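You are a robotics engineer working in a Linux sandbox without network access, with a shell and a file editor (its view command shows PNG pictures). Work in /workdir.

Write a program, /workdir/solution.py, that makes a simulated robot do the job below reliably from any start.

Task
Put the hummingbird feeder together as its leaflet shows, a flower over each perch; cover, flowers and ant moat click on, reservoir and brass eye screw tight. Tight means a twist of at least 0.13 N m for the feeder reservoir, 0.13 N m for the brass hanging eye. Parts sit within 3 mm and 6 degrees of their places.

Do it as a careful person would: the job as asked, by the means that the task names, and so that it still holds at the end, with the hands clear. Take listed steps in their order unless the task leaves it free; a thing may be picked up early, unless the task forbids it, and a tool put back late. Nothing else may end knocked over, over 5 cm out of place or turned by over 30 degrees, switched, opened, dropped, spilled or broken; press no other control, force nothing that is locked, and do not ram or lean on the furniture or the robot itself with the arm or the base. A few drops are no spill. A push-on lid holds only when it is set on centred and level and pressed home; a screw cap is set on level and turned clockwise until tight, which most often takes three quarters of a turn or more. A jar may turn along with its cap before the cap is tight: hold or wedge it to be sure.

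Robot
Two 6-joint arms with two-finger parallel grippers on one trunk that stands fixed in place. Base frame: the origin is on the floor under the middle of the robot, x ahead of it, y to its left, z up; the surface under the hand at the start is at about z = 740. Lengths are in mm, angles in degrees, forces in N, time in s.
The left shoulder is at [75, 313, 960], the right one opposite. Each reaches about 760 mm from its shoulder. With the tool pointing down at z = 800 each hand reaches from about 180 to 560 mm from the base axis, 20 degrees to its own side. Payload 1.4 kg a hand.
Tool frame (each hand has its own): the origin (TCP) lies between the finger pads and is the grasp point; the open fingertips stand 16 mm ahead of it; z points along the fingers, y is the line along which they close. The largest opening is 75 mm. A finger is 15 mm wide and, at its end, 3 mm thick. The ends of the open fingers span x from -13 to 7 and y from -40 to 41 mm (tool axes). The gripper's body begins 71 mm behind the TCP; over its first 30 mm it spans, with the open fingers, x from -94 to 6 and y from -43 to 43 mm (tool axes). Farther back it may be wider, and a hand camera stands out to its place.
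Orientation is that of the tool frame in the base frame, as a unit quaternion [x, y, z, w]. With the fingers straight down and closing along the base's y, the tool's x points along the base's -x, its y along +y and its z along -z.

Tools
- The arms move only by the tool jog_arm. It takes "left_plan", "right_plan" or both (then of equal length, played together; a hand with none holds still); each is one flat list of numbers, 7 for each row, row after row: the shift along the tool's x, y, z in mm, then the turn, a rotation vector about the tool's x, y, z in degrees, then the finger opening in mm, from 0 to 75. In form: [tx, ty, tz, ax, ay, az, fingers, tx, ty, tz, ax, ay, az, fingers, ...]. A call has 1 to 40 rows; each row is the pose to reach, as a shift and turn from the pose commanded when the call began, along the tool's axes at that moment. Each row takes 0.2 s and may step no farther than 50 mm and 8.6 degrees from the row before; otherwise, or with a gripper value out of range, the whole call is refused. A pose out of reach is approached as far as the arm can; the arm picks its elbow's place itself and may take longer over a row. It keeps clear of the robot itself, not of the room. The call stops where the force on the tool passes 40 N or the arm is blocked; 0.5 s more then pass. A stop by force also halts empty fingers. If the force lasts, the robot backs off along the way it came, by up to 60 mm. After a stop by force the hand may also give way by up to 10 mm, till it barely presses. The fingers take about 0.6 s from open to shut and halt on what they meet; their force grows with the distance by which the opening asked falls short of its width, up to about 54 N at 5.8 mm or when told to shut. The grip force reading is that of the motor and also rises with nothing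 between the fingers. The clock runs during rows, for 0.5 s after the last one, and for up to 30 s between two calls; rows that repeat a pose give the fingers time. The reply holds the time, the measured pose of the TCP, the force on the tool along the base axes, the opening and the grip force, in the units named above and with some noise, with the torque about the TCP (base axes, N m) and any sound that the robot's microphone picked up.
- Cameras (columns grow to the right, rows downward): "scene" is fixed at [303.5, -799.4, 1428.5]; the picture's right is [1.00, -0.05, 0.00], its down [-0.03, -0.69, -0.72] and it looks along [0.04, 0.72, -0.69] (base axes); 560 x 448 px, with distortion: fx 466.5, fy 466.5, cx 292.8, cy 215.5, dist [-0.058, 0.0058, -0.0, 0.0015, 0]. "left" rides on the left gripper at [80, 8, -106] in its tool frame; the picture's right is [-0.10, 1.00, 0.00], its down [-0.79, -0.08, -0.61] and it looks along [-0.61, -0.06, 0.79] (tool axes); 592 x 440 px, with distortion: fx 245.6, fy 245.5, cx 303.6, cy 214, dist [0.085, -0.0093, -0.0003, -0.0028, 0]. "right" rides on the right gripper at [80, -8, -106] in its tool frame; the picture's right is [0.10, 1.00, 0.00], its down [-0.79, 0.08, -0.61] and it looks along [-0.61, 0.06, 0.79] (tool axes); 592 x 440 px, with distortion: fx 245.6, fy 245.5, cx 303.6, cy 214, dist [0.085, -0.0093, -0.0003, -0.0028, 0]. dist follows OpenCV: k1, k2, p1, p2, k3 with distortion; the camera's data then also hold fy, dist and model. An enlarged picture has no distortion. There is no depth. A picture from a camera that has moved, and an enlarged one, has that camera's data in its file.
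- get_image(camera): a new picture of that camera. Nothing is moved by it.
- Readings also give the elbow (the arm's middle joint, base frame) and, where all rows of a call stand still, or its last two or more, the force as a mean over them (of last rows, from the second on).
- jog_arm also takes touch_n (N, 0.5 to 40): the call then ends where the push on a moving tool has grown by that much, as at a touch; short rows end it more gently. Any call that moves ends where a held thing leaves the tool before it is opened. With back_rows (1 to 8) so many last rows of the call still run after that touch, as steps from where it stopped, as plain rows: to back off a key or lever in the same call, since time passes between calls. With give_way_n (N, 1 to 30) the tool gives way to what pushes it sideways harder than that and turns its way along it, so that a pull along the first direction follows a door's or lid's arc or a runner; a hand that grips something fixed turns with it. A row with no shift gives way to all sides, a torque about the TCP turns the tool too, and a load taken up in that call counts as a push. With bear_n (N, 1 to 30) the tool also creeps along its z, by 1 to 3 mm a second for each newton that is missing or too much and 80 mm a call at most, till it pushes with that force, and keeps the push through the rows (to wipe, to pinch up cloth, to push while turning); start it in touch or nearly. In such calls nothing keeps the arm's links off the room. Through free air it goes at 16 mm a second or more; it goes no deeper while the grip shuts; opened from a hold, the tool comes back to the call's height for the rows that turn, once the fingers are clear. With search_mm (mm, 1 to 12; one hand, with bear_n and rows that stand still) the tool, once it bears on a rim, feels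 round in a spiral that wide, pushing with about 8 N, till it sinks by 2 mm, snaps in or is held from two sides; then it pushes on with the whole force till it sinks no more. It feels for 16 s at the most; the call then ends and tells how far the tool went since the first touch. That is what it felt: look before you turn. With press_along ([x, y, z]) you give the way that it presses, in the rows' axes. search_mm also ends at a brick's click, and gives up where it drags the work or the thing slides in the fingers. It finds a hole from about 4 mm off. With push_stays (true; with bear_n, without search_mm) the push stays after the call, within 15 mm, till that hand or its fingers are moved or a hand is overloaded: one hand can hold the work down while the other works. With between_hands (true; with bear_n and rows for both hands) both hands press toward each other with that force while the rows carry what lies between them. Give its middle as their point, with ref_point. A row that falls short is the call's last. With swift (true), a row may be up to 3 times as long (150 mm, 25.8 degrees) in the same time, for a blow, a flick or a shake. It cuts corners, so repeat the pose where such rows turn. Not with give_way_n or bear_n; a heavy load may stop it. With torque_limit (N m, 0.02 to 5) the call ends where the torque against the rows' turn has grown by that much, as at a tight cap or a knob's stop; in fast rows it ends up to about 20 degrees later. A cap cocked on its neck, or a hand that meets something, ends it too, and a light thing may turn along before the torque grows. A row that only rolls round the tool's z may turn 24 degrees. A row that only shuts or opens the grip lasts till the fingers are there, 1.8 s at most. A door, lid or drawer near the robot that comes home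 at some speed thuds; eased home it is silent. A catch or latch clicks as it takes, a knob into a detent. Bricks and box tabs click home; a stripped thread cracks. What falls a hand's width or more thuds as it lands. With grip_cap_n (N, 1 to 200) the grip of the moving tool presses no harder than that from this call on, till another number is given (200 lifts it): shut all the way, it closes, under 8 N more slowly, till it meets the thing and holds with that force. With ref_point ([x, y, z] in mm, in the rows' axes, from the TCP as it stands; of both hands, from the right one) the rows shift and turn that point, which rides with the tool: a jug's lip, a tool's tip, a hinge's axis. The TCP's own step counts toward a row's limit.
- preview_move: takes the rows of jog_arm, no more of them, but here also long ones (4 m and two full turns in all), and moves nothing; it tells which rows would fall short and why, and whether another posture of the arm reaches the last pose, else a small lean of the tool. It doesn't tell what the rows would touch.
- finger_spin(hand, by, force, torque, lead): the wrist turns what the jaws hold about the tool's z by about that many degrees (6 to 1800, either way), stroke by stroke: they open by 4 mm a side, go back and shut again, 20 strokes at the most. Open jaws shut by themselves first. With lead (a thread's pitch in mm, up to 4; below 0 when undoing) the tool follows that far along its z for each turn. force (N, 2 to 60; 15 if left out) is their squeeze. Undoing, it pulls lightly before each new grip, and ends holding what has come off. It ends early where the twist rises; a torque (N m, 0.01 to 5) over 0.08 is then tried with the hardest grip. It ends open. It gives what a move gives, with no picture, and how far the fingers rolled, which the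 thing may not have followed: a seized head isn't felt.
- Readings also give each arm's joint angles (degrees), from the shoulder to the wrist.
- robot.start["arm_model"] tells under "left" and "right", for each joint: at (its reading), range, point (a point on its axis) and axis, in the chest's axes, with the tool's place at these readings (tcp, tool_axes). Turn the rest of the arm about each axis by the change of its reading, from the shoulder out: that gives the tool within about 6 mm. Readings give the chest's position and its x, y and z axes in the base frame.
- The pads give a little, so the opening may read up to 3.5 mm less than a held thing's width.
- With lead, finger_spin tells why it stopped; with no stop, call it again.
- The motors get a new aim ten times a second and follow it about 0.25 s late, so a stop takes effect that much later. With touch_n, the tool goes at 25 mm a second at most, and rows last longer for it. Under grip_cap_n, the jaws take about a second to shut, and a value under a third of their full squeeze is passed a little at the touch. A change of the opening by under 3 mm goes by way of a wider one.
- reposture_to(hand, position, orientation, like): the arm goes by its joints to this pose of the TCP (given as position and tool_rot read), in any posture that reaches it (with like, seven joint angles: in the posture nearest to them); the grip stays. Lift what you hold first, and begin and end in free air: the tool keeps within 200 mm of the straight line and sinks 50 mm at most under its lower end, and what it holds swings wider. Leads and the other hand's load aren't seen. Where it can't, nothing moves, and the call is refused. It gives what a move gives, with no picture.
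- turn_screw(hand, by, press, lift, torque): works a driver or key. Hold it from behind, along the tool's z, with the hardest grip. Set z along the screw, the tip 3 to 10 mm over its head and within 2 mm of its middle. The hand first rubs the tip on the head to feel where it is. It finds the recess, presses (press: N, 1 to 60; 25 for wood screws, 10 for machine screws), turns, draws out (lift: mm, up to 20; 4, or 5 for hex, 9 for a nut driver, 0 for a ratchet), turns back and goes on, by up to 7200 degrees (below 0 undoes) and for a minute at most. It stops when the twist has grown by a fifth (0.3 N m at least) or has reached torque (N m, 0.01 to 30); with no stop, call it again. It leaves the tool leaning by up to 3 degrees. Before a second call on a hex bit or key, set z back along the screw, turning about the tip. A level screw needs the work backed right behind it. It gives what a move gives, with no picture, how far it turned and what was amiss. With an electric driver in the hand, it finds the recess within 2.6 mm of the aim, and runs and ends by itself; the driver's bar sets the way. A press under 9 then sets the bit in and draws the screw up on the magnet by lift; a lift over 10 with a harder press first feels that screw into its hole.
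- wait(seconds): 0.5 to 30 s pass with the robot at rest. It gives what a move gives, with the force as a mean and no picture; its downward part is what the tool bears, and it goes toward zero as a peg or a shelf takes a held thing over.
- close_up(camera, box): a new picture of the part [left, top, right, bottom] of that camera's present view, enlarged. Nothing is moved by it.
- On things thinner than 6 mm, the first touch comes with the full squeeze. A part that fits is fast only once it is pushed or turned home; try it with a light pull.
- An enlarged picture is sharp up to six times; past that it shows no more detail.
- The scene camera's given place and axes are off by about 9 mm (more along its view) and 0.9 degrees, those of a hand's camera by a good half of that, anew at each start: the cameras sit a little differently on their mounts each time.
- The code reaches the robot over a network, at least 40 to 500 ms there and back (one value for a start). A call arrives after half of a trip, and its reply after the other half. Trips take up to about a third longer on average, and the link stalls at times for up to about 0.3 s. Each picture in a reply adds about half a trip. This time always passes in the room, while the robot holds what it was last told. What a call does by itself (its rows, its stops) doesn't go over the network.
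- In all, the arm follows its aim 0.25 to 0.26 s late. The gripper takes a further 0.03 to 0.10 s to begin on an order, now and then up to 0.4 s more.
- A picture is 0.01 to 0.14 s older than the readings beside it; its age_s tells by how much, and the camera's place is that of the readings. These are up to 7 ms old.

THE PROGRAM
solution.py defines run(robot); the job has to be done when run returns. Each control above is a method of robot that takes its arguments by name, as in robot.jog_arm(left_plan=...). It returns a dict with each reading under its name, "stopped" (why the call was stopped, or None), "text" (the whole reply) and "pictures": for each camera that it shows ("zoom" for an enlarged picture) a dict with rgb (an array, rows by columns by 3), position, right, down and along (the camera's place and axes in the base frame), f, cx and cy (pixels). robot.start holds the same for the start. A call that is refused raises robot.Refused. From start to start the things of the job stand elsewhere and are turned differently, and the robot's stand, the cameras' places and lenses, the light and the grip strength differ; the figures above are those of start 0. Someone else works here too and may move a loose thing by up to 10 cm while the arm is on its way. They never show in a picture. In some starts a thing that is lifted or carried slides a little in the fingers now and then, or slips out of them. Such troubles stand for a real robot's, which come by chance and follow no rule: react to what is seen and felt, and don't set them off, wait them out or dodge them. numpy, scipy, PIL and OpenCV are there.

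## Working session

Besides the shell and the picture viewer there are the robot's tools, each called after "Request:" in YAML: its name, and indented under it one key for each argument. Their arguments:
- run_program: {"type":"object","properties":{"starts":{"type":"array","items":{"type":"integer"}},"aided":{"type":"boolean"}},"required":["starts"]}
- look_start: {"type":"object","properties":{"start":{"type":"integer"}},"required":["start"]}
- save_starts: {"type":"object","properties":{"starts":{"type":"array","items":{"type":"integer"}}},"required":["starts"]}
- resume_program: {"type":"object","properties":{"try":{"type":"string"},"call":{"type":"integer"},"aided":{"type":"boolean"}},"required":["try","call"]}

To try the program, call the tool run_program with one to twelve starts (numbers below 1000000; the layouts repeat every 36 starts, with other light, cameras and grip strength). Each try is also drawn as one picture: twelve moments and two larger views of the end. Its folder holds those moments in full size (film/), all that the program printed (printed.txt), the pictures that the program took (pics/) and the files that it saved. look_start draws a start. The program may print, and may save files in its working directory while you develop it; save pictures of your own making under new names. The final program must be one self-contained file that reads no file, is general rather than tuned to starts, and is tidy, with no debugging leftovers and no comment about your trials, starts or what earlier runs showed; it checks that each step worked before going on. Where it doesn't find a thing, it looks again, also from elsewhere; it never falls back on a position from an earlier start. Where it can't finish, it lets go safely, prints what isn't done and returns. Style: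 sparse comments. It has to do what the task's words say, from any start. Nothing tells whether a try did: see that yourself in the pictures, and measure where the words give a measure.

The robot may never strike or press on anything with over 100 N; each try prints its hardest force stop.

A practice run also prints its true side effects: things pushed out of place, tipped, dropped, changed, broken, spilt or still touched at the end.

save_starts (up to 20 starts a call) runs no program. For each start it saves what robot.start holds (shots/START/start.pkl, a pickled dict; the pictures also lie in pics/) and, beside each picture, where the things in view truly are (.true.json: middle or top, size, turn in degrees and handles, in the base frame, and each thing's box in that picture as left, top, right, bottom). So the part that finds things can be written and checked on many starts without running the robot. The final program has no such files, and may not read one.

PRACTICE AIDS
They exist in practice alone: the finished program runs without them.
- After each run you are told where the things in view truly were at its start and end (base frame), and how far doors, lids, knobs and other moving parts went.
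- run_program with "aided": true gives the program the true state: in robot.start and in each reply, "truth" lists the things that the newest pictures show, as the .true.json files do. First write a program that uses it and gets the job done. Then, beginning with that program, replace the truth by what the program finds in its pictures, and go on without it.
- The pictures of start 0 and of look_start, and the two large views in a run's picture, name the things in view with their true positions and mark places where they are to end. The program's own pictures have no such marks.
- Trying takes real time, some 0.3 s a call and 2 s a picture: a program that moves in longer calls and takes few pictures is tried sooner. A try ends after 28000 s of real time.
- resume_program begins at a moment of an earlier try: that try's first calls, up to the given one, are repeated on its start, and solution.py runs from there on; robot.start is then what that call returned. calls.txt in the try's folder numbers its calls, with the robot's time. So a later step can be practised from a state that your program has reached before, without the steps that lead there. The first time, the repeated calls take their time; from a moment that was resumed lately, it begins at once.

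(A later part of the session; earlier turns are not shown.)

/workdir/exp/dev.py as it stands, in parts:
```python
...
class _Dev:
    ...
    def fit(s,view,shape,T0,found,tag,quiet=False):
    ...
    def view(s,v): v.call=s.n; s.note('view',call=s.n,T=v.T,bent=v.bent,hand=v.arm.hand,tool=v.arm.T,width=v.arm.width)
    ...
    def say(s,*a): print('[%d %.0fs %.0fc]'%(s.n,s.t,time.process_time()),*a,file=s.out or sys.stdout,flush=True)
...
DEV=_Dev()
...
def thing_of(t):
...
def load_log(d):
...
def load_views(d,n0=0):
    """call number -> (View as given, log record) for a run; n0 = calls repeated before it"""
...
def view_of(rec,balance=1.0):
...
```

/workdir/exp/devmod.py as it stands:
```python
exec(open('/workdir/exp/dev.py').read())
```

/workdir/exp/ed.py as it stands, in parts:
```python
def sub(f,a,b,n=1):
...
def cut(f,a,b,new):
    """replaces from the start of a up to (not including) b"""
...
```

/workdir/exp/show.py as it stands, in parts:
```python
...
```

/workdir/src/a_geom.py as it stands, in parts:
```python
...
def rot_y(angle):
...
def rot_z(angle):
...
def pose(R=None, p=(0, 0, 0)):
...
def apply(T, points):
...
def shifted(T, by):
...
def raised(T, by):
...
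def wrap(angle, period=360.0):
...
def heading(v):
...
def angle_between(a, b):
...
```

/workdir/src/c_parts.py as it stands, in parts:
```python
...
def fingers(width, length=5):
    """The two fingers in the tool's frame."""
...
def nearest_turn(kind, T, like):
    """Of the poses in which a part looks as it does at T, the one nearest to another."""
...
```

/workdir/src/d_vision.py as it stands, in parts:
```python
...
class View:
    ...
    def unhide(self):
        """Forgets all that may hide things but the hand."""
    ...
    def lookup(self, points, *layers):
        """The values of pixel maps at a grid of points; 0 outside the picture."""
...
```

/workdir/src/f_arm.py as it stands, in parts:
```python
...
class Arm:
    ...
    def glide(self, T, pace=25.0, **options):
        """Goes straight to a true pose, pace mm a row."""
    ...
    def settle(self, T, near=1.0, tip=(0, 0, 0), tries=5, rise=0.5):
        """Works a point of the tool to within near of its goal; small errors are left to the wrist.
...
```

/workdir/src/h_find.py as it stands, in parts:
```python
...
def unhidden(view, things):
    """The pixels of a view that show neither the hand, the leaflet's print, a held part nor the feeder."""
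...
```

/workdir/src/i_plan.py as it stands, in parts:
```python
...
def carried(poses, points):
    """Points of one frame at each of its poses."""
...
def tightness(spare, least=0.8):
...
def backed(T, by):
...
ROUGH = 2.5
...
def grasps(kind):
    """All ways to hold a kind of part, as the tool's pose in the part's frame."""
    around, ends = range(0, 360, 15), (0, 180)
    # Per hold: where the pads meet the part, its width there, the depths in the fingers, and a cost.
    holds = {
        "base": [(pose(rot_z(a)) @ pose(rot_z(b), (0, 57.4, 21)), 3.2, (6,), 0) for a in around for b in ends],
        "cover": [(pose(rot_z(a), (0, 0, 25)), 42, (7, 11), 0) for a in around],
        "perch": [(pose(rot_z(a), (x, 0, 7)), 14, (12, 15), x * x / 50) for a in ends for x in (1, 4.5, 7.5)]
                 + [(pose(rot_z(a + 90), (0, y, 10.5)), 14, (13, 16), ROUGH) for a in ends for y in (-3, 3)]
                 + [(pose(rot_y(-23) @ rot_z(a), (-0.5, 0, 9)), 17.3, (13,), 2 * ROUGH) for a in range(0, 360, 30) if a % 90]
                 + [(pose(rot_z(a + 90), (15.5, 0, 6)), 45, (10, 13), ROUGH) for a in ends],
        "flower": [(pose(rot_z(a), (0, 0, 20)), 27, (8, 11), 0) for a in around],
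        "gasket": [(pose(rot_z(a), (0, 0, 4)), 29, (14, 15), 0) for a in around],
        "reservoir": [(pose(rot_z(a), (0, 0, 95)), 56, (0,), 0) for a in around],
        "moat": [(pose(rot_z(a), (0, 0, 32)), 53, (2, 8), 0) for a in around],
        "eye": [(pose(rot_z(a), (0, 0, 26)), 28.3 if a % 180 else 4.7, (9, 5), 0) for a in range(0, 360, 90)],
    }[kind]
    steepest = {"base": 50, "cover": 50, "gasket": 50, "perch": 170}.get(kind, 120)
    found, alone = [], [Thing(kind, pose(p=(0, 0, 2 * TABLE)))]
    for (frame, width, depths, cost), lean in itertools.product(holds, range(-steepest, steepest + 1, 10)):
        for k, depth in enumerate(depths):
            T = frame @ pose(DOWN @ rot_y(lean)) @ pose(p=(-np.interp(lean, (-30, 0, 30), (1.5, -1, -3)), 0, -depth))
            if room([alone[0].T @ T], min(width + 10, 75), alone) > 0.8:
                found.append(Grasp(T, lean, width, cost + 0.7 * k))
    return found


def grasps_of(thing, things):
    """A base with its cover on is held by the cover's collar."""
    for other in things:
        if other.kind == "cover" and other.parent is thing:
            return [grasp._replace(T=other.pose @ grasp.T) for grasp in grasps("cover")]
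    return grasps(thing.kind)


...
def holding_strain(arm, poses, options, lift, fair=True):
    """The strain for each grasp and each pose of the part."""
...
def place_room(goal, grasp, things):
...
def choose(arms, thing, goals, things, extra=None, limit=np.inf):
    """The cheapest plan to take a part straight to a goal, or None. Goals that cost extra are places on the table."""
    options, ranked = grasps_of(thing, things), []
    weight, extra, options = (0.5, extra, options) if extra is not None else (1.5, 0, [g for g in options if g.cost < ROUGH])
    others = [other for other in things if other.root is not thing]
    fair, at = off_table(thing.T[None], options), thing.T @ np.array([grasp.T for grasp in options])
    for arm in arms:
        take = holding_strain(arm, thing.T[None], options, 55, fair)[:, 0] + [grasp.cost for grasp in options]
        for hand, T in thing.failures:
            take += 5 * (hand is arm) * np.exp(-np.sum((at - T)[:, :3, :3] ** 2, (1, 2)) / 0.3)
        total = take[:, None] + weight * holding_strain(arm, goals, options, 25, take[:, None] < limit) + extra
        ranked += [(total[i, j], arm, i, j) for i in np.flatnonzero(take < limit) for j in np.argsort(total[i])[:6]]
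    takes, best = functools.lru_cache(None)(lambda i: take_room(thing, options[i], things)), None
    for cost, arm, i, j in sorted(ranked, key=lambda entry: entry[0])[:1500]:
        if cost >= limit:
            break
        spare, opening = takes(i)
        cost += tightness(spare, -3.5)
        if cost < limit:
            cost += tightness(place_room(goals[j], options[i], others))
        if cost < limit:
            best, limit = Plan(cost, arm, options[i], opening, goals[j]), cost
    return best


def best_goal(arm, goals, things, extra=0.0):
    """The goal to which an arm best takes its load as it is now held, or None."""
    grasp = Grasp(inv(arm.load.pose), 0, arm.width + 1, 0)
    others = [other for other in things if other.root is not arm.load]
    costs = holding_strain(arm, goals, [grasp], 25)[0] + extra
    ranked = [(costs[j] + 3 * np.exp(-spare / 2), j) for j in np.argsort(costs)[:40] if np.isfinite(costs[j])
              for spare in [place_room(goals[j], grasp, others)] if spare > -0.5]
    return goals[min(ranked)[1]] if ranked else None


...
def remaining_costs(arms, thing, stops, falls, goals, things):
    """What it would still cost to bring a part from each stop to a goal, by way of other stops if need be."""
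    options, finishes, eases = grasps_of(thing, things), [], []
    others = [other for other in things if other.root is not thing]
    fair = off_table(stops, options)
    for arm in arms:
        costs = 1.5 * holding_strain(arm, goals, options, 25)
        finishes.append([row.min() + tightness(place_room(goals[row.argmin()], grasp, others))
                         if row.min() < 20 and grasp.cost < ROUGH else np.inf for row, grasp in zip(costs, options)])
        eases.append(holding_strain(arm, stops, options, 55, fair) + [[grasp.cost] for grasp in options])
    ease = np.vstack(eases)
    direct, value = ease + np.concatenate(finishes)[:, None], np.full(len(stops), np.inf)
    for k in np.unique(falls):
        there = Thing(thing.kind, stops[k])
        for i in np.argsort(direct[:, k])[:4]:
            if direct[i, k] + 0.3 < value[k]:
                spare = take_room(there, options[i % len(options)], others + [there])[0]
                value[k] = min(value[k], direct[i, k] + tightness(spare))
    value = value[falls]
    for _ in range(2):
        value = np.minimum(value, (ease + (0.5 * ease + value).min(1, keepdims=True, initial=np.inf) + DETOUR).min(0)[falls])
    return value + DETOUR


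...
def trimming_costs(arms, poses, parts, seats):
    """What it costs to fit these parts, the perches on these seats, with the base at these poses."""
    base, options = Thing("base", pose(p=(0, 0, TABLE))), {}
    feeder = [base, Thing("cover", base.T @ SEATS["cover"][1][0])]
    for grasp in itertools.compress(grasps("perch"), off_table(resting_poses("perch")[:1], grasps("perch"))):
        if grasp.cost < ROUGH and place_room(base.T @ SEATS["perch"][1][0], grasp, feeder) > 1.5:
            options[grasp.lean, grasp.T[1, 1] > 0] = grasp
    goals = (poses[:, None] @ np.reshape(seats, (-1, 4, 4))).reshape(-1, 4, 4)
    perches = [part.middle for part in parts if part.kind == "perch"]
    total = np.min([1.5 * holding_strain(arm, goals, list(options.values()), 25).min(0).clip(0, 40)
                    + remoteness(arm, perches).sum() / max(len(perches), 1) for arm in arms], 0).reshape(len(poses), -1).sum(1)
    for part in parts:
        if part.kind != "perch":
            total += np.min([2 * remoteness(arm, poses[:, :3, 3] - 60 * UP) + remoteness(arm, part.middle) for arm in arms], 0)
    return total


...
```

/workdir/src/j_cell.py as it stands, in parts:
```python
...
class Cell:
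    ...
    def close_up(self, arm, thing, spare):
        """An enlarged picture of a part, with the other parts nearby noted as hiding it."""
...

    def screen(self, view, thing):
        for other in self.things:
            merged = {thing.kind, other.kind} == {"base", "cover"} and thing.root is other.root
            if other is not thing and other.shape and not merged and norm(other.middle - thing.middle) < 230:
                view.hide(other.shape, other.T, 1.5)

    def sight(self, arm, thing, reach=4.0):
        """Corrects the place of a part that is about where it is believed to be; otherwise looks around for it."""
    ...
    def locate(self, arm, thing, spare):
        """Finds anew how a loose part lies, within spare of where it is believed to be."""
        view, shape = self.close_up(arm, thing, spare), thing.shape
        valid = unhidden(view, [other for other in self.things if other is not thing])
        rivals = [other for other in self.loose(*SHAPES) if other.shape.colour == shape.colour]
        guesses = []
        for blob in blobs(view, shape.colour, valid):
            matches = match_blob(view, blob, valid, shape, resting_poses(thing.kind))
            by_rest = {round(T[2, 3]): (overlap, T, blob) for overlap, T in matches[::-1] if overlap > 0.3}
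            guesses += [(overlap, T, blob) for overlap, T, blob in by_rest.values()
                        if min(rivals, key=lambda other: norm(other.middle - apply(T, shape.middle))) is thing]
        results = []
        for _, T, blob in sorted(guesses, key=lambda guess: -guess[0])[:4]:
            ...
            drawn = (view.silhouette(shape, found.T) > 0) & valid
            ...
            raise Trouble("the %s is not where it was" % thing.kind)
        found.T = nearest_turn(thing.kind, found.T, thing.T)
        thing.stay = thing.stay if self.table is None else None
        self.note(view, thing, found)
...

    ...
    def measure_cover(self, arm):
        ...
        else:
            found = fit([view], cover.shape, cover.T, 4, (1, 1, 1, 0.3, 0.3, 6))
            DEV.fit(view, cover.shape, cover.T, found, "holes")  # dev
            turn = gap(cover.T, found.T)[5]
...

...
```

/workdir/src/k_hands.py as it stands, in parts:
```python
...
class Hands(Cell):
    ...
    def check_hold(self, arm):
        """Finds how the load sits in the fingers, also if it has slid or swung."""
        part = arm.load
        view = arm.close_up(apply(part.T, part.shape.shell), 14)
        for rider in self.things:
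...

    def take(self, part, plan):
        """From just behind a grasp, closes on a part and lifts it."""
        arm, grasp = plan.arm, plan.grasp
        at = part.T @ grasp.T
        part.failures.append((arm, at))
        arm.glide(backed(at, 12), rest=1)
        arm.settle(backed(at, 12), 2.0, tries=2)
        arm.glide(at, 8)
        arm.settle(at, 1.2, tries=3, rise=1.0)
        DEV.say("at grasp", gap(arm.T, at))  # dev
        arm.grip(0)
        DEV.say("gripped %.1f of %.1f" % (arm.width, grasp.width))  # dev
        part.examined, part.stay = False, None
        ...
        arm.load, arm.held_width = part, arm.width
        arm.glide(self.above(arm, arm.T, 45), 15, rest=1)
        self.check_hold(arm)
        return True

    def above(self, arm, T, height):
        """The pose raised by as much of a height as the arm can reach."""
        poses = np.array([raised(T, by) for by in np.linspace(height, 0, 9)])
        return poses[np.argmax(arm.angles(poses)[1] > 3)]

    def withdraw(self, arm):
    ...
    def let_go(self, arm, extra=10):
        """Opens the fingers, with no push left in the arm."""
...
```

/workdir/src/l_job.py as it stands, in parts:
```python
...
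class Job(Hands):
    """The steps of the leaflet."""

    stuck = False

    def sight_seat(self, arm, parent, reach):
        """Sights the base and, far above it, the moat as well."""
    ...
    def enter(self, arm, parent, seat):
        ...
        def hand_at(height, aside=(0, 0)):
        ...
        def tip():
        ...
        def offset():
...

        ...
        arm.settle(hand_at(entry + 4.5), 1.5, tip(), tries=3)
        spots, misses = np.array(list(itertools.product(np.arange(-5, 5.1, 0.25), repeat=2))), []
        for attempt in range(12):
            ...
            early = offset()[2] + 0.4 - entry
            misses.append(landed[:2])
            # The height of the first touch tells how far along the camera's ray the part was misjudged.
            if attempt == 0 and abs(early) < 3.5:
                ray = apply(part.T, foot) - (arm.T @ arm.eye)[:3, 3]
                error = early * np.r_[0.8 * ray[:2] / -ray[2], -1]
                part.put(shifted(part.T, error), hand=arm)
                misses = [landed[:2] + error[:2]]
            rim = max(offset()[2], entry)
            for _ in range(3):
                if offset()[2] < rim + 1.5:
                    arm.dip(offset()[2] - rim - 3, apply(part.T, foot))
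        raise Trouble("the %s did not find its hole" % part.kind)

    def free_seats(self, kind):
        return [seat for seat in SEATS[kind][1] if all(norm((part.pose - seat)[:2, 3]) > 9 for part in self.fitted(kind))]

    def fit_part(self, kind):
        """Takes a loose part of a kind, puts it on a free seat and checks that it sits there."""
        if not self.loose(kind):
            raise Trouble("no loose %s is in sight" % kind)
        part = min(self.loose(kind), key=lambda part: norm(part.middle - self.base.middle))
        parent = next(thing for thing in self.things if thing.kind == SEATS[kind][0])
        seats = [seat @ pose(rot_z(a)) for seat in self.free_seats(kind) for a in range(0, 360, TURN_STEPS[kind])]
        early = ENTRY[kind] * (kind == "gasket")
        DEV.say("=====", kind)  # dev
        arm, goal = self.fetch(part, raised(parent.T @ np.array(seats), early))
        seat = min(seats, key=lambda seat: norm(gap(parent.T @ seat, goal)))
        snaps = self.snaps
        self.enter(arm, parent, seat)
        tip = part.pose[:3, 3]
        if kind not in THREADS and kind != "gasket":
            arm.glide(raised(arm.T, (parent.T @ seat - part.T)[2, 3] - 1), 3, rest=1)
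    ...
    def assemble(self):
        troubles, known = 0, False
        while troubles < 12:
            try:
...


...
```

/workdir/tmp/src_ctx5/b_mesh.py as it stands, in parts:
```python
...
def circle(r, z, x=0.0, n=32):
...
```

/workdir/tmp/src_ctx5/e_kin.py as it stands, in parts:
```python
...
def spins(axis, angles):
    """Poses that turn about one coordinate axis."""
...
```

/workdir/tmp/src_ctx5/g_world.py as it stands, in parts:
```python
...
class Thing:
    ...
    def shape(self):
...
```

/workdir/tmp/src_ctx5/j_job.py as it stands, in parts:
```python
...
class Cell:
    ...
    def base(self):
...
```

View /workdir/tmp/m.png

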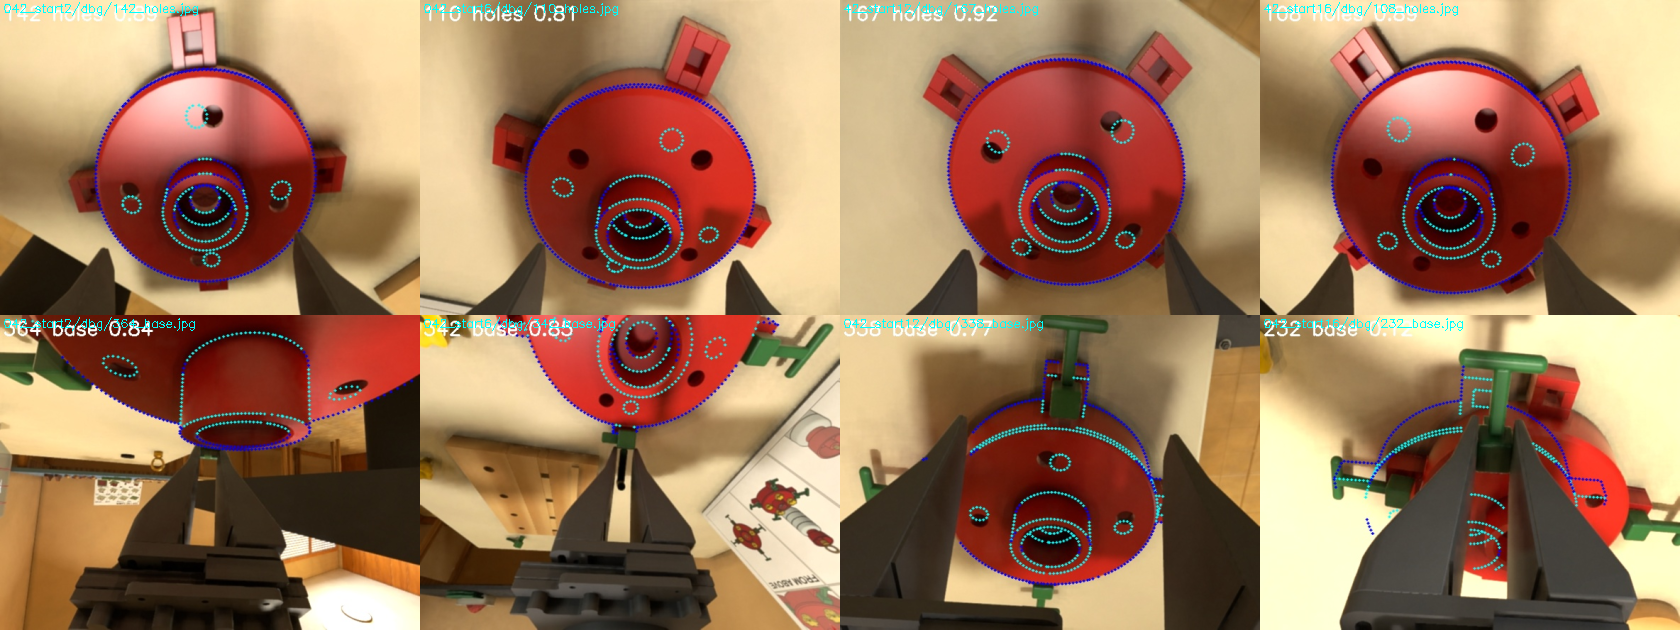

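```bash
cd /workdir; python3 mont.py tmp/m.png 4 420 runs/042_start6/dbg/{219_locate_perch,222_perch,230_held_perch,233_held_perch,341_held_perch}.jpg runs/042_start12/dbg/{117,122}_held_base.jpg runs/042_start2/dbg/085_held_base.jpg; python3 exp/show.py 042_start6 219 240 guess;  python3 exp/show.py 042_start12 104 131 guess; cat src/h_find.py
```

```text
219 fit locate perch 0.99 1.00 [1.5 2.7 3.5 -0.7 -0.2 -0.3]
219 plan perch [265. -509. 748.] tilt 21 cost 1.9 right lean 0 w 14 open 36 tool 21 > 0
222 fit perch 0.99 1.00 [-1.9 -3.3 1.2 -0.0 -1.2 -0.2]
227 at grasp [-0.3 -0.0 0.4 -0.3 0.9 0.1]
228 gripped 12.7 of 14.0
230 hold 0.32, other 0.42
230 fit held perch 0.42 0.66 [8.9 0.2 1.1 0.7 15.6 -0.0]
233 hold 0.33, other 0.47
233 fit held perch 0.47 0.76 [1.7 0.8 9.1 0.2 0.3 1.0]
234 fit base 0.88 0.56 [-0.2 -1.3 -0.7 -0.1 0.1 -0.1]
237 fit base 0.83 0.54 [1.6 -0.2 -0.3 -0.0 -0.0 0.0]
104 plan base [577. -143. 754.] tilt 0 cost 0.7 right lean 0 w 3.2 open 25.2 tool 0 > 0
108 fit base 0.96 0.94 [-1.5 0.0 0.5 -0.1 0.5 -0.9]
114 at grasp [-3.8 -0.7 -2.7 -0.1 1.0 -0.0]
115 gripped 4.0 of 3.2
117 hold 0.21, other 0.66
117 fit held base 0.66 0.77 [-6.4 0.3 -1.0 -0.4 0.1 -0.5]
122 hold 0.57, other 0.63
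122 fit held base 0.63 0.75 [0.2 -0.0 0.1 -0.2 -0.1 27.1]
124 set down base [340. 25.] [1.1 -0.3 0.5 -0.0 -0.3 -0.1] [1.5 0.7 4.5]
131 fit locate base 0.99 1.00 [3.9 2.7 -0.9 -0.1 -0.3 19.7]
131 ===== cover
# ---------------------------------------------------------------- finding things

# How each part may lie: its tilt, or for an upright part on a support the height of its origin.
RESTS = {
    "base": [np.eye(3)],
    "cover": [np.eye(3)],
    "perch": [rot_y(23), rot_y(-8) @ rot_x(180), rot_y(-90), 13.0]
             + [rot_x(side * tilt) @ rot_z(-side * 13) for side in (-1, 1) for tilt in (77, 90)],
    "flower": [np.eye(3), rot_x(180), rot_y(58), rot_y(58) @ rot_z(30), 6.5],
    "gasket": [np.eye(3)],
    "reservoir": [np.eye(3), rot_y(90)],
    "moat": [np.eye(3), rot_y(62), rot_y(80), rot_y(162)],
    "eye": [np.eye(3), rot_x(104), rot_x(-104)],
}
MAP_STEP = 4.0
MAP = np.stack(np.meshgrid(np.arange(80, 1000, MAP_STEP), np.arange(-780, 780, MAP_STEP), TABLE, indexing="ij"), -1)[:, :, 0]


def resting(kind, rest, yaw):
    """The pose of a part that lies with its middle over the origin."""
    shape = SHAPES[kind]
    R, z = (np.eye(3), rest) if np.isscalar(rest) else (rest, -(shape.shell @ rest[2]).min())
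    R = rot_z(yaw) @ R
    return pose(R, np.r_[-(R @ shape.middle)[:2], TABLE + z])


@functools.lru_cache(None)
def resting_poses(kind):
    poses = []
    for rest in RESTS[kind]:
        period = SYMMETRY[kind] if np.isscalar(rest) or abs(rest[2, 2]) > 0.999 else 360
        poses += [resting(kind, rest, yaw) for yaw in range(0, max(period, 1), 15 if SYMMETRY[kind] >= 90 else 20)]
    return np.array(poses)


@functools.lru_cache(None)
def surface_points(shape, n=4000):
    """Points spread evenly over a shape's surface."""
    A, B, C = shape.V[shape.F].transpose(1, 0, 2)
    area = np.cumsum(norm(np.cross(B - A, C - A), axis=1))
    k = np.searchsorted(area, (np.arange(n) + 0.5) / n * area[-1])
    u, v = np.sqrt(np.arange(n) * 0.754878 % 1)[:, None], (np.arange(n) * 0.569840 % 1)[:, None]
    return (A[k] * (1 - u) + B[k] * u * (1 - v) + C[k] * u * v).astype(np.float32)


def blobs(view, colour, valid):
    """Masks of the patches of one colour."""
    def around(share):
        return np.ones((2 * int(view.f * share / 2) + 1,) * 2)

    red, green = view.rgb[..., 0], view.rgb[..., 1]
    mask = likeness(view.rgb, colour) > 0.5
    if colour == "black":
        mask &= green < 0.5 * cv2.morphologyEx(green, cv2.MORPH_CLOSE, around(0.15))
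    mask = np.uint8(mask & valid)
    if colour == "clear":
        mask = cv2.morphologyEx(mask & ~view.glare, cv2.MORPH_CLOSE, around(0.025))
        mask = cv2.morphologyEx(mask, cv2.MORPH_OPEN, around(0.025))
    count, labels, stats, _ = cv2.connectedComponentsWithStats(mask)
    found = [labels == k for k in range(1, count) if stats[k, cv2.CC_STAT_AREA] > (view.f / 55) ** 2]
    if colour in ("yellow", "brass"):
        def brassy(blob):
            beside = np.median(green[cv2.dilate(np.uint8(blob), around(0.06)) > blob])
            return 2.5 * np.log(np.median(red[blob] / green[blob])) - np.median(green[blob]) / beside > 0.1

        found = [blob for blob in found if brassy(blob) == (colour == "brass")]
    return found


def match_blob(view, blob, valid, shape, poses, cells=36):
    """Poses of a shape, shifted along the table, by how well their silhouettes cover a blob, as (overlap, pose)."""
    camera, pixels = view.T[:3, 3], np.argwhere(blob)[:, ::-1]
    ray = unit(view.rays(pixels[::len(pixels) // 200 + 1]).mean(0))
    middles = poses[:, :3, :3] @ shape.middle + poses[:, :3, 3]
    far = (np.median(middles[:, 2]) - camera[2]) / min(ray[2], -0.01)
    R, cell = swing(UP, ray), 2.7 * shape.radius / cells
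    area = len(pixels) * (far * (ray @ view.T[:3, 2]) ** 1.5 / view.f / cell) ** 2
    if ray[2] > -0.3 or not 0.04 < area / cells ** 2 < 0.75:
        return []
    grid = (np.stack(np.mgrid[:cells, :cells], -1) - (cells - 1) / 2) * cell
    seen, valid = (layer > 0.5 for layer in view.lookup(camera + far * ray + grid @ R.T[:2], blob, valid))
    beyond = max(area - 1.2 * seen.sum(), 0)
    points, matches = surface_points(shape) - np.float32(shape.middle), []
    for T, middle in zip(poses, middles):
        P = points @ np.float32(T[:3, :3].T @ R)
        flat = P[:, :2] * (0.975 * far / cell / ((middle[2] - camera[2]) / ray[2] + P[:, 2:]))
        shift, step = np.zeros(2), np.zeros(2)
        for _ in range(2 if valid.all() else 4):
            shift = shift - step
            whole = np.zeros((cells, cells), bool)
            whole[tuple(np.clip(flat + np.float32(shift + cells / 2), 0, cells - 1).astype(int).T)] = True
            drawn = whole & valid
            step = grid[drawn].sum(0) / cell / max(drawn.sum(), 1)
        through = far * ray + R[:, :2] @ (shift - step) * cell
        overlap = (drawn & seen).sum() / ((drawn | seen).sum() + beyond) * (drawn.sum() / whole.sum()) ** 0.4
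        matches.append((overlap, shifted(T, camera + through * (middle[2] - camera[2]) / through[2] - middle)))
    return sorted(matches, key=lambda match: -match[0])


def unhidden(view, things):
    """The pixels of a view that show neither the hand, the leaflet's print, a held part nor the feeder."""
    hidden = np.zeros(view.size[::-1], np.uint8)
    for thing in things:
        if thing.hand or thing.parent or thing.kind == "base" and thing.examined:
            P = apply(inv(view.T) @ thing.T, thing.shape.shell)
            if (P[:, 2] > 0.4 * norm(P, axis=1)).all():
                grown = 2 * int(3 * view.f / P[:, 2].mean()) + 1
                hidden |= cv2.dilate(view.silhouette(thing.shape, thing.T), np.ones((grown, grown)))
        if thing.kind == "leaflet":
            y, z = np.mgrid[-218:219:10.9, 2:340:10]
            P = apply(inv(view.T) @ thing.T @ pose(rot_y(36)), np.c_[0 * y.ravel(), y.ravel(), z.ravel()])
            pixels = view.pixels(P[P[:, 2] > 0.45 * norm(P, axis=1)])
            if len(pixels):
                cv2.fillConvexPoly(hidden, cv2.convexHull(pixels.astype(np.int32)), 1)
    return view.open & (hidden == 0)


def presence(view, shape, T, valid):
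    """The share of a shape that the view can show, and how much of that has the shape's colour."""
    P = apply(inv(view.T) @ T, surface_points(shape)[::17])
    pixels, shown = view.pixels(P), P[:, 2] > 0.5 * norm(P, axis=1)
    for screen, _ in view.screens[len(view.hand):]:
        shown &= ~covered(screen, P, 0.0)
    pixels = pixels[view.inside(pixels) & shown].round().astype(int)
    pixels = pixels[valid[pixels[:, 1], pixels[:, 0]]]
    colour = likeness(view.rgb[pixels[:, 1], pixels[:, 0]], shape.colour)
    return len(pixels) / len(P), np.sum(colour > 0.5) / max(len(pixels), 1)


def detect(views, kinds, things, table):
    """The parts of these kinds that the views show, the surest first, as (weight, Thing)."""
    found, valids = [], [unhidden(view, things) for view in views]
    for view, valid in zip(views, valids):
        for colour in {SHAPES[kind].colour for kind in kinds}:
            for blob, kind in itertools.product(blobs(view, colour, valid), SHAPES):
                if SHAPES[kind].colour == colour:
                    matches = match_blob(view, blob, valid, SHAPES[kind], resting_poses(kind))
                    by_rest = {round(T[2, 3]): (overlap, Thing(kind, T), view) for overlap, T in matches[::-1]}
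                    found += [entry for entry in by_rest.values() if entry[0] > max(0.33, matches[0][0] - 0.2)]
    groups = []
    for overlap, thing, view in sorted(found, key=lambda entry: -entry[0]):
        for first, votes in groups:
            if (first.kind == thing.kind and abs(first.T[2, 3] - thing.T[2, 3]) < 0.5
                    and norm(first.middle - thing.middle) < 14 + thing.shape.radius / 8):
                votes.setdefault(view, overlap)
                break
        else:
            groups.append((thing, {view: overlap}))
    ranked = []
    for thing, votes in groups:
        if table is None or table.margin(thing.middle) > -10:
            others = [presence(view, thing.shape, thing.T, valid) for view, valid in zip(views, valids)
                      if view not in votes and norm(view.T[:3, 3] - thing.middle) < 600]
            doubts = sum(shown > 0.8 and colour < 0.05 for shown, colour in others)
            usual = abs(thing.T[2, 3] - resting_poses(thing.kind)[0, 2, 3]) < 0.5
            weight = sum((overlap - 0.3) ** 2 for overlap in votes.values()) * (len(votes) / (len(votes) + doubts)) ** 2
            ranked.append((weight * (1 if usual else 0.6), thing))
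    kept = []
    for weight, thing in sorted(ranked, key=lambda entry: -entry[0]):
        if not any(other.shape.colour == thing.shape.colour
                   and norm(other.middle - thing.middle) < max(other.shape.radius, thing.shape.radius) for _, other in kept):
            kept.append((weight, thing))
    return [entry for entry in kept if entry[1].kind in kinds]


class Table:
    """The table top as the views show it, and the things on it that are not parts."""

    def __init__(self, views):
        def mosaic(colour, height):
            layers = np.array([view.lookup(MAP + UP * height, likeness(view.rgb, colour) * view.open, view.open)
                               for view in views])
            return layers[:, 0].max(0), layers[:, 0].sum(0) / (layers[:, 1].sum(0) + 0.05)

        free = cv2.morphologyEx(np.uint8(mosaic("table", 0)[0] > 0.6), cv2.MORPH_OPEN, np.ones((5, 5)))
        _, labels, stats, _ = cv2.connectedComponentsWithStats(free)
        if len(stats) < 2:
            raise Trouble("the table is not in view")
        self.edges = ConvexHull(MAP[labels == 1 + np.argmax(stats[1:, cv2.CC_STAT_AREA])][:, :2]).equations
        top = self.margin(MAP) > 0
        wood = mosaic("wood", 14)[1] * top
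        board = best_place(wood, lambda x, y: np.maximum(np.abs(x) - 125, np.abs(y) - 75), range(0, 180, 2))
        wood = wood * (Thing("board", board).distance(MAP + UP) > 12)
        stand = best_place(wood, lambda x, y: np.hypot(x, y) - 36, [0])
        leaflet = best_place(mosaic("paper", 0)[1] * (MAP[..., 0] > 500),
                             lambda x, y: np.where(x < 30, np.maximum(-x, np.abs(y) - 212), 99), range(-24, 25, 2))
        self.things = [Thing("board", board), Thing("stand", stand), Thing("leaflet", leaflet)]
        DEV.maps = free, wood  # dev

    def margin(self, points):
        return -(points[..., :2] @ self.edges[:, :2].T + self.edges[:, 2]).max(-1)


def best_place(layer, distance, yaws):
    """The pose at which a figure, given by the distance from its outline, best matches a map."""
    grid, best = np.stack(np.mgrid[-60:61, -60:61], -1) * MAP_STEP, (-np.inf, None)
    for yaw in yaws:
        d = distance(*np.moveaxis(grid @ rot_z(yaw)[:2, :2], -1, 0))
        kernel = np.clip(-d / 2, -1, 1) * (d < 20) * np.where(d < -20, 0.3, 1)
        score = cv2.filter2D(np.float32(layer - 0.35), -1, np.float32(kernel))
        at = np.unravel_index(np.argmax(score), score.shape)
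        best = max(best, (score[at], yaw, at))
    return pose(rot_z(best[1]), MAP[best[2]])
```

View /workdir/tmp/m.png

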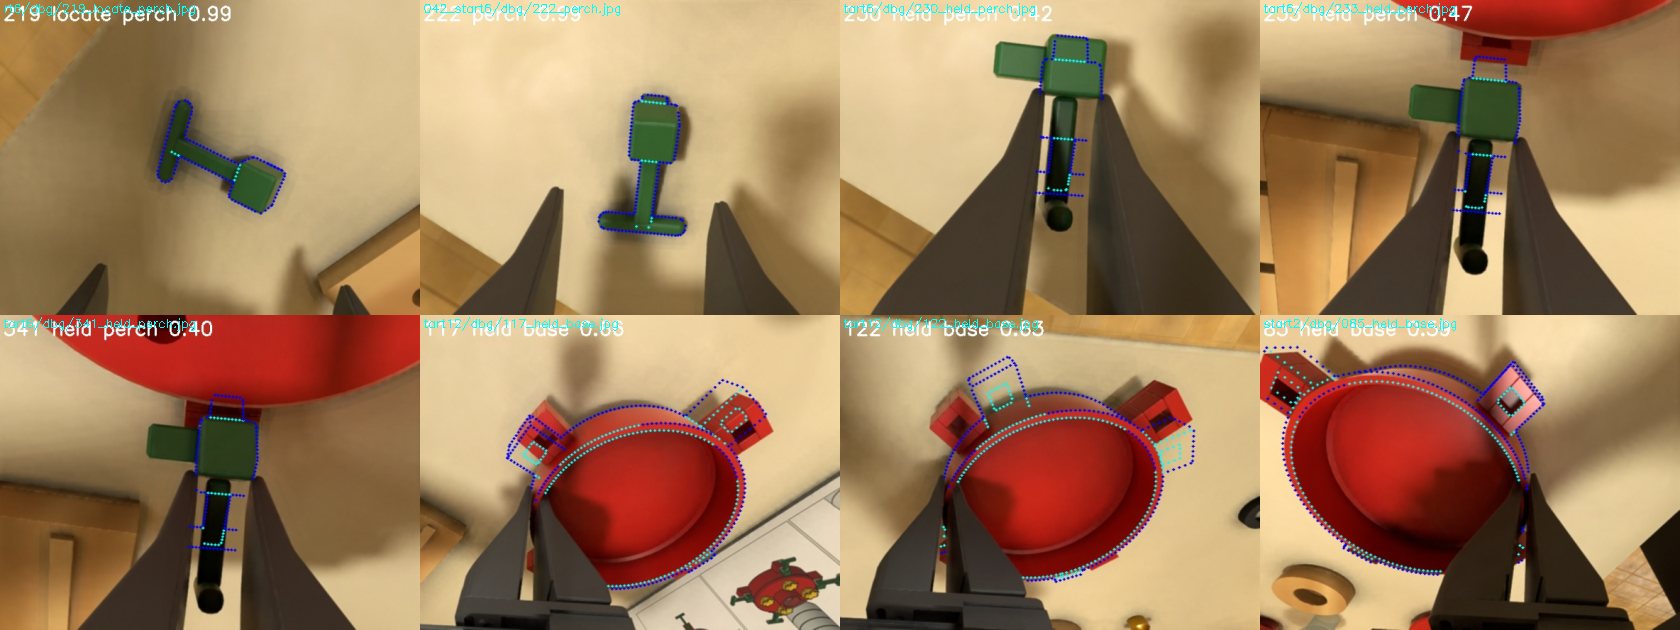

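```bash
cd /workdir; cp -r src tmp/src_ctx6; cat exp/ed.py; cat > tmp/e1.py <<'E'
import sys; sys.path.insert(0,'/workdir/exp')
from ed import *
sub('src/h_find.py','''def detect(views''','''def turned_to_holes(view, T):
    """The cover's pose, turned about its axis until its holes lie on those of the view."""
    turns = np.arange(-45, 45, 0.5)
    rings = np.array([[apply(quarter, circle(radius, 12.5, 41, 12)) for quarter in QUARTERS] for radius in (3.9, 6.3)])
    points = carried(T @ spins(2, turns), rings.reshape(-1, 3))
    *rgb, shown = view.lookup(points, *np.moveaxis(view.rgb, 2, 0), view.open)
    inside, outside = np.moveaxis(np.stack(rgb, -1).reshape(len(turns), 2, 4, 12, 3), 1, 0)
    contrast = norm(inside - outside, axis=-1) / (norm(outside, axis=-1) + 20) * shown.reshape(-1, 2, 4, 12).min(1)
    match = np.sqrt(np.percentile(contrast, 30, axis=2)).sum(1)
    DEV.match = match  # dev
    return T @ pose(rot_z(turns[np.argmax(sum(np.roll(match, k) for k in range(-2, 3)))]))


def detect(views''')
E
python3 tmp/e1.py; cat > tmp/h1.py <<'E'
import sys; sys.path.insert(0,'/workdir/exp')
from devmod import *
import glob
ims=[]
for s in (2,6,12,16):
    d='042_start%d'%s; V=load_views(d); notes={k['call']:k for n,t,k in load_log('runs/'+d) if n=='note' and t=='view'}
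    for f in sorted(glob.glob('runs/%s/dbg/*cover.jpg'%d)):
        n=int(os.path.basename(f)[:3]); v=view_of(V[n]); v.T=notes[n]['T']; eye=inv(notes[n]['tool'])@v.T
        v.hand=[(fingers(notes[n]['width']),inv(eye)),(PALM,inv(eye))]; v.unhide()
        t=[thing_of(x) for x in V[n][2]['truth'] if x['name']=='feeder cover'][0]
        best=max((fit([v],t.shape,shifted(t.T,(x,y,0)),12,(20,20,10,5,5,1),10) for x in (-6,8) for y in (-7,7)),key=lambda f:f.score)
        T=turned_to_holes(v,best.T@pose(rot_z(20))); m=DEV.match; k=m.argmax(); far=np.abs(wrap((np.arange(180)-k)*.5,90))>12
        g=fit([v],t.shape,T,1.5,(2,2,2,2,2,3))
        print(s,os.path.basename(f),'%.2f turn err %.1f fine %.1f peak %.2f next %.2f score %.2f'%(best.score,wrap(gap(t.T,T)[5],90),wrap(gap(t.T,g.T)[5],90),m.max(),m[far].max(),g.score))
E
python3 tmp/h1.py
```

```text
def sub(f,a,b,n=1):
    f='/workdir/'+f if not f.startswith('/') else f
    s=open(f).read(); assert s.count(a)>=1,('missing',f,a); assert n==0 or s.count(a)==n,('count',s.count(a),a); open(f,'w').write(s.replace(a,b))
def cut(f,a,b,new):
    """replaces from the start of a up to (not including) b"""
    f='/workdir/'+f; s=open(f).read(); i=s.index(a); j=s.index(b,i+1) if b else len(s); open(f,'w').write(s[:i]+new+s[j:])
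2 102_locate_cover.jpg 0.99 turn err 0.3 fine 0.4 peak 2.31 next 0.63 score 0.99
2 105_cover.jpg 0.96 turn err 0.2 fine 0.3 peak 2.39 next 0.49 score 0.96
2 113_held_cover.jpg 0.92 turn err -0.4 fine -0.0 peak 2.12 next 0.61 score 0.92
2 116_held_cover.jpg 0.94 turn err 0.8 fine 0.8 peak 2.13 next 0.64 score 0.91
2 143_seated_cover.jpg 0.98 turn err 1.5 fine 1.2 peak 2.44 next 0.66 score 0.97
6 076_locate_cover.jpg 0.99 turn err 0.1 fine 0.1 peak 2.38 next 0.61 score 0.99
6 080_cover.jpg 0.92 turn err 0.6 fine 0.2 peak 2.54 next 0.65 score 0.92
6 088_held_cover.jpg 0.97 turn err 0.0 fine 0.0 peak 1.11 next 0.73 score 0.97
6 091_held_cover.jpg 0.96 turn err -0.7 fine -0.4 peak 1.22 next 0.76 score 0.95
6 111_seated_cover.jpg 0.46 turn err -2.0 fine -1.6 peak 1.40 next 0.54 score 0.47
12 079_locate_cover.jpg 0.97 turn err 0.9 fine 0.8 peak 2.62 next 0.62 score 0.97
12 084_cover.jpg 0.98 turn err 0.3 fine 0.5 peak 2.56 next 0.68 score 0.98
12 094_held_cover.jpg 0.93 turn err 0.3 fine 0.5 peak 1.19 next 0.67 score 0.93
12 098_held_cover.jpg 0.95 turn err 0.8 fine 0.6 peak 1.22 next 0.60 score 0.95
12 134_locate_cover.jpg 0.99 turn err 1.1 fine 0.9 peak 2.49 next 0.48 score 0.99
12 137_cover.jpg 0.99 turn err 1.1 fine 1.3 peak 2.54 next 0.65 score 1.00
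12 146_held_cover.jpg 0.99 turn err 0.9 fine 1.0 peak 1.22 next 0.68 score 0.99
12 149_held_cover.jpg 0.96 turn err 1.0 fine 1.1 peak 1.27 next 0.65 score 0.96
12 168_seated_cover.jpg 0.99 turn err 1.0 fine 0.9 peak 2.39 next 0.57 score 0.99
16 078_locate_cover.jpg 1.00 turn err 0.3 fine 0.4 peak 2.32 next 0.63 score 1.00
16 081_cover.jpg 1.00 turn err 0.1 fine 0.2 peak 2.34 next 0.55 score 1.00
16 088_held_cover.jpg 0.97 turn err -0.0 fine -0.0 peak 1.37 next 0.53 score 0.97
16 091_held_cover.jpg 0.96 turn err 1.2 fine 0.5 peak 1.24 next 0.62 score 0.94
16 109_seated_cover.jpg 0.98 turn err -0.0 fine -0.0 peak 2.27 next 0.67 score 0.98
```

```bash
cd /workdir; cat > tmp/e2.py <<'E'
import sys; sys.path.insert(0,'/workdir/exp')
from ed import *
P='src/i_plan.py'
sub(P,'''pose(rot_z(b), (0, 57.4, 21)), 3.2, (6,), 0) for a in around for b in ends],''','''pose(rot_z(b), (0, 57.4, 21)) @ pose(p=(-6, 0, 0)), 3.2, (6,), 0)
                 for a in around for b in ends],''')
sub(P,'''def grasps_of(''','''def blindness(grasp):
    """What it costs that the camera sees a part's seat at a low angle."""
    return (max(angle_between(apply(grasp.T, (80, 0, -106)) - UP * grasp.T[2, 3] / 2, UP) - 48, 0) / 8) ** 2


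def grasps_of(''')
sub(P,'''    weight, extra, options = (0.5, extra, options) if extra is not None else (1.5, 0, [g for g in options if g.cost < ROUGH])
''','''    weight = 1.5 if extra is None else 0.5
    if extra is None:
        options = [grasp for grasp in options if grasp.cost < ROUGH]
        extra = np.array([[blindness(grasp)] for grasp in options])
''')
sub(P,'''finishes.append([row.min() + tightness(''','''finishes.append([row.min() + blindness(grasp) + tightness(''')
sub(P,'''    total = np.min([1.5 * holding_strain(arm, goals, list(options.values()), 25).min(0).clip(0, 40)
''','''    blind = np.array([[blindness(grasp)] for grasp in options.values()])
    total = np.min([(1.5 * holding_strain(arm, goals, list(options.values()), 25) + blind).min(0).clip(0, 60)
''')
sub(P,'''for arm in arms], 0).reshape(len(poses), -1).sum(1)''','''for arm in arms], 0)
    total = total.reshape(len(poses), len(seats)).sum(1)''')
sub(P,'''    return goals[min(ranked)[1]] if ranked else None
''','''    if not ranked: DEV.say("no goal", np.sort(costs)[:3], [round(place_room(goals[j], grasp, others), 1) for j in np.argsort(costs)[:3]])  # dev
    return goals[min(ranked)[1]] if ranked else None
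''')
J='src/j_cell.py'
sub(J,'''    def screen(self, view, thing):
        for other in self.things:
            merged = {thing.kind, other.kind} == {"base", "cover"} and thing.root is other.root
            if other is not thing and other.shape and not merged and norm(other.middle - thing.middle) < 230:
''','''    def others(self, thing):
        """All things but this one; the base and its cover count as one."""
        return [other for other in self.things if other is not thing
                and not ({thing.kind, other.kind} == {"base", "cover"} and thing.root is other.root)]

    def screen(self, view, thing):
        for other in self.others(thing):
            if other.shape and norm(other.middle - thing.middle) < 230:
''')
sub(J,'''valid = unhidden(view, [other for other in self.things if other is not thing])''','''valid = unhidden(view, [other for other in self.others(thing) if other.root is not thing])''')
sub(J,'''        view, shape = self.close_up(arm, thing, spare), thing.shape
''','''        view, shape = self.close_up(arm, thing, spare), thing.shape
        riders = [other for other in self.others(thing) if other.root is thing]
''') if 0 else None
sub(J,'''        found.T = nearest_turn(thing.kind, found.T, thing.T)
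''','''        if thing.kind == "cover":
            found.T = turned_to_holes(view, found.T)
        found.T = nearest_turn(thing.kind, found.T, thing.T)
''')
sub(J,'''            found = fit([view], cover.shape, cover.T, 4, (1, 1, 1, 0.3, 0.3, 6))
''','''            found = fit([view], cover.shape, turned_to_holes(view, cover.T), 1.5, (0.3, 0.3, 0.3, 0.2, 0.2, 2))
''')
K='src/k_hands.py'
cut(K,'''        view = arm.close_up(apply(part.T, part.shape.shell), 14)''','''    def take(''','''        view = self.close_up(arm, part, 14)
        view.T = arm.eye
        best = fit([view], part.shape, part.pose, 3, (2, 1, 1.5, 2, 4, 2))
        if best.score < 0.75:
            starts = [pose(rot_y(turn), (x, 0, z)) @ part.pose for turn, x, z in (
                (0, 0, 0), (14, 0, 0), (-14, 0, 0), (28, 0, 0), (-28, 0, 0), (0, 5, 0), (0, -5, 0), (0, 0, 5), (0, 0, 10))]
            if part.kind in ("base", "flower"):
                starts += [part.pose @ pose(rot_z(turn)) for turn in (-16, -8, 8, 16, 30)]
            other = max((fit([view], part.shape, T, 5, (4, 1, 4, 2, 8, 4)) for T in starts), key=lambda found: found.score)
            DEV.say("  hold %.2f, other %.2f" % (best.score, other.score))  # dev
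            best = other if other.score > max(best.score + 0.08, 0.62) else best
        if part.kind == "cover":
            best.T = turned_to_holes(view, best.T)
        DEV.fit(view, part.shape, part.pose, best, "held " + part.kind)  # dev
        if best.score > 0.52:
            part.pose = best.T
        return best.score > 0.52

''')
cut(K,'''        at = part.T @ grasp.T
        part.failures''','''        arm.glide(at, 8)''','''        part.failures.append((arm, part.T @ grasp.T))
        arm.glide(backed(part.T @ grasp.T, 14), rest=1)
        arm.settle(backed(part.T @ grasp.T, 14), 2.0, tries=2)
        at = part.T @ grasp.T
        self.sight(arm, part)
        if norm(gap(at, part.T @ grasp.T)) > 8:
            self.withdraw(arm)
            return False
        at = part.T @ grasp.T
''')
sub(K,'''        DEV.say("at grasp", gap(arm.T, at))  # dev
''','''        DEV.say("at grasp", gap(arm.T, at))  # dev
        DEV.fit(self.close_up(arm, part, 14), part.shape, part.T, Fit(part.T), "at", True)  # dev
''')
sub(K,'''        arm.glide(self.above(arm, arm.T, 45), 15, rest=1)
        self.check_hold(arm)
        return True
''','''        arm.glide(self.above(arm, arm.T, 45), 15, rest=1)
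        if self.check_hold(arm):
            return True
        arm.glide(raised(at, 4), 8, rest=1)
        self.let_go(arm, 14)
        self.withdraw(arm)
        return False
''')
L='src/l_job.py'
cut(L,'''        spots, misses = np.array''','''            misses.append(landed[:2])''','''        ray = apply(part.T, foot) - (arm.T @ arm.eye)[:3, 3]
        spots, misses = np.array(list(itertools.product(np.arange(-5, 5.1, 0.25), repeat=2))), []
        along, across = (spots @ rot_z(heading(ray))[:2, :2]).T
        for attempt in range(12):
            if attempt % 3 == 2:
                self.check_hold(arm)
            self.sight_seat(arm, parent, 3)
            chance = np.exp(-along ** 2 / 2.4 - across ** 2 / 0.9) + 0.03 * np.exp(-norm(spots, axis=1) ** 2 / 12)
            for miss in misses:
                chance *= 1 - 0.9 * np.exp(-norm(spots - miss, axis=1) ** 4)
            aside = spots[np.argmax(cv2.GaussianBlur(chance.reshape(41, 41), (0, 0), 2.5))]
            arm.settle(hand_at(entry, aside), 0.35, tip(), tries=4, rise=0)
            self.base.stay = None
            DEV.path = [offset()]  # dev
            for _ in range(4):
                landed = offset()
                if landed[2] > entry:
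                    arm.dip(landed[2] - entry + 1.5, apply(part.T, foot))
                else:
                    arm.glide(raised(arm.T, min(entry - deep - 2 - landed[2], -2)), 2, rest=1)
                DEV.path.append(offset())  # dev
                if offset()[2] < entry - deep + 0.5 or offset()[2] > landed[2] - 0.7:
                    break
            DEV.say("peck", part.kind, aside, "ray %.0f" % heading(ray), *DEV.path, "F", arm.force)  # dev
            if offset()[2] < entry - deep + 0.5 or not deep:
                return
            early = offset()[2] + 0.4 - entry
''')
sub(L,'''                ray = apply(part.T, foot) - (arm.T @ arm.eye)[:3, 3]
                error''','''                error''')
sub(L,'''    stuck = False
''','''    stuck, patience = False, 12
''')
sub(L,'while troubles < 12:','while troubles < self.patience:')
E
python3 tmp/e2.py; cat > solution.py <<'E'
import sys; sys.path.insert(0,'/workdir/exp')
from devmod import *
Job.patience=3
@guarded
def run(robot): Job(robot).assemble()
E
cat tmp/p2.py | head -60; (python3 tmp/p2.py 0 1 2 3 4 5 6 7 8 9 > tmp/pa.txt 2>&1 &  python3 tmp/p2.py 10 11 12 13 14 15 16 17 18 19 > tmp/pb.txt 2>&1; wait); cut -c1-250 tmp/pa.txt tmp/pb.txt | tail -50
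```

```text
import sys; sys.path.insert(0,'/workdir/exp')
from lays import *
class R: start=pickle.load(open('/workdir/shots/0/start.pkl','rb')); Refused=KeyError
class Tb:
    def __init__(s,things): s.edge=min([t.middle[0]-t.shape.radius for t in things if t.shape])-15
    def margin(s,p): return np.minimum(p[...,0]-s.edge,640-np.abs(p[...,1]))
class Sim(Job):
    def examine(s,t): t.examined=True
    def fetch(s,part,goals):
        for _ in range(6):
            p,via=s.plan(part,goals); s.moves+=1; s.worst=max(s.worst,angle_between((p.goal@p.grasp.T)[:3,2],-UP)*(not via))
            if not via: s.part=part; return p.arm,p.goal
            T=p.goal
            if part.kind=='perch' and T[2,2]>.8: T=shifted(resting('perch',RESTS['perch'][0],heading(T[:,0])),np.r_[apply(T,part.shape.middle)[:2],0])
            part.put(T)
        raise Trouble('loop')
    def set_down(s,arm,goal): s.part.put(goal)
    def enter(s,arm,parent,seat): raise StopIteration((parent,seat))
    def fit_part(s,kind):
        try: Job.fit_part(s,kind)
        except StopIteration as e:
            p=s.part; p.parent,p.pose=e.args[0]; p.firm=True
            if kind=='cover': s.seat_cover(p,0)
            if kind in THREADS:
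                holds=[g for g in grasps(kind) if g.lean==-10 and not g.cost]
                DEV.say('span',max(s.span(a,p.T,p.T@g.T) for a in s.arms for g in holds))
def make(n):
    c=Sim(R); ts=[]
    for t in layout(n):
        u=thing_of(t); k=u.kind
        if k=='perch' and t['tilt']>60: u.put(shifted(resting(k,RESTS[k][5],t['yaw']),np.r_[t['centre'][:2],0]))
        elif k=='perch' and t['tilt']<10: u.put(raised(shifted(resting(k,np.eye(3),t['yaw']),np.r_[t['centre'][:2],0]),t['centre'][2]-753))
        if k=='flower' and t['tilt']>40: b=[thing_of(x) for x in layout(n) if x['name']=='drying board'][0]; m=np.array(t['centre'],float); g=[b.distance(m+d)-b.distance(m-d) for d in np.eye(3)]; u.put(shifted(resting(k,RESTS[k][2],heading(g)),np.r_[t['centre'][:2],0]))
        if k=='base': c.base.put(u.T)
        else: ts.append(u)
    for k in ORDER:
        if sum(t.kind==k for t in ts)<COUNTS[k]: print('missing',k); ts.append(Thing(k,shifted(resting(k,RESTS[k][0],0),(400+40*ORDER.index(k),560,0))))
    c.things+=ts; c.table=Tb(ts+[c.base]); c.moves=c.worst=0
    return c
if __name__=='__main__':
  for n in map(int,sys.argv[1:]):
    c=make(n); t0=time.process_time(); DEV.out=open('tmp/plan_%d.txt'%n,'w')
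    try:
        while c.undone(): c.step()
    except Trouble as e: print(n,'TROUBLE',e)
    print(n,'moves',c.moves,'worst lean %.0f'%c.worst,'cpu %.0f'%(time.process_time()-t0),c.base.T[:2,3],flush=True)
0 moves 18 worst lean 30 cpu 25 [365. 125.]
1 moves 18 worst lean 20 cpu 21 [415. 125.]
2 moves 15 worst lean 30 cpu 14 [315.   0.]
3 moves 16 worst lean 30 cpu 26 [315.  75.]
4 moves 17 worst lean 30 cpu 14 [415. 225.]
5 moves 17 worst lean 30 cpu 23 [390. 150.]
6 moves 15 worst lean 20 cpu 15 [315.  50.]
7 moves 15 worst lean 20 cpu 12 [315. 150.]
8 moves 19 worst lean 30 cpu 24 [390. 100.]
9 moves 16 worst lean 30 cpu 19 [315.  50.]
10 moves 16 worst lean 20 cpu 25 [315.  50.]
missing flower
11 moves 16 worst lean 10 cpu 17 [315.  75.]
12 moves 16 worst lean 20 cpu 14 [365.  25.]
13 moves 18 worst lean 30 cpu 30 [415. 325.]
14 moves 16 worst lean 30 cpu 17 [340.  50.]
15 moves 17 worst lean 30 cpu 22 [390. 175.]
16 moves 15 worst lean 20 cpu 16 [362.  79.]
17 moves 23 worst lean 40 cpu 37 [440. 150.]
18 moves 15 worst lean 30 cpu 17 [392.  95.]
19 moves 16 worst lean 30 cpu 16 [365.  50.]
```

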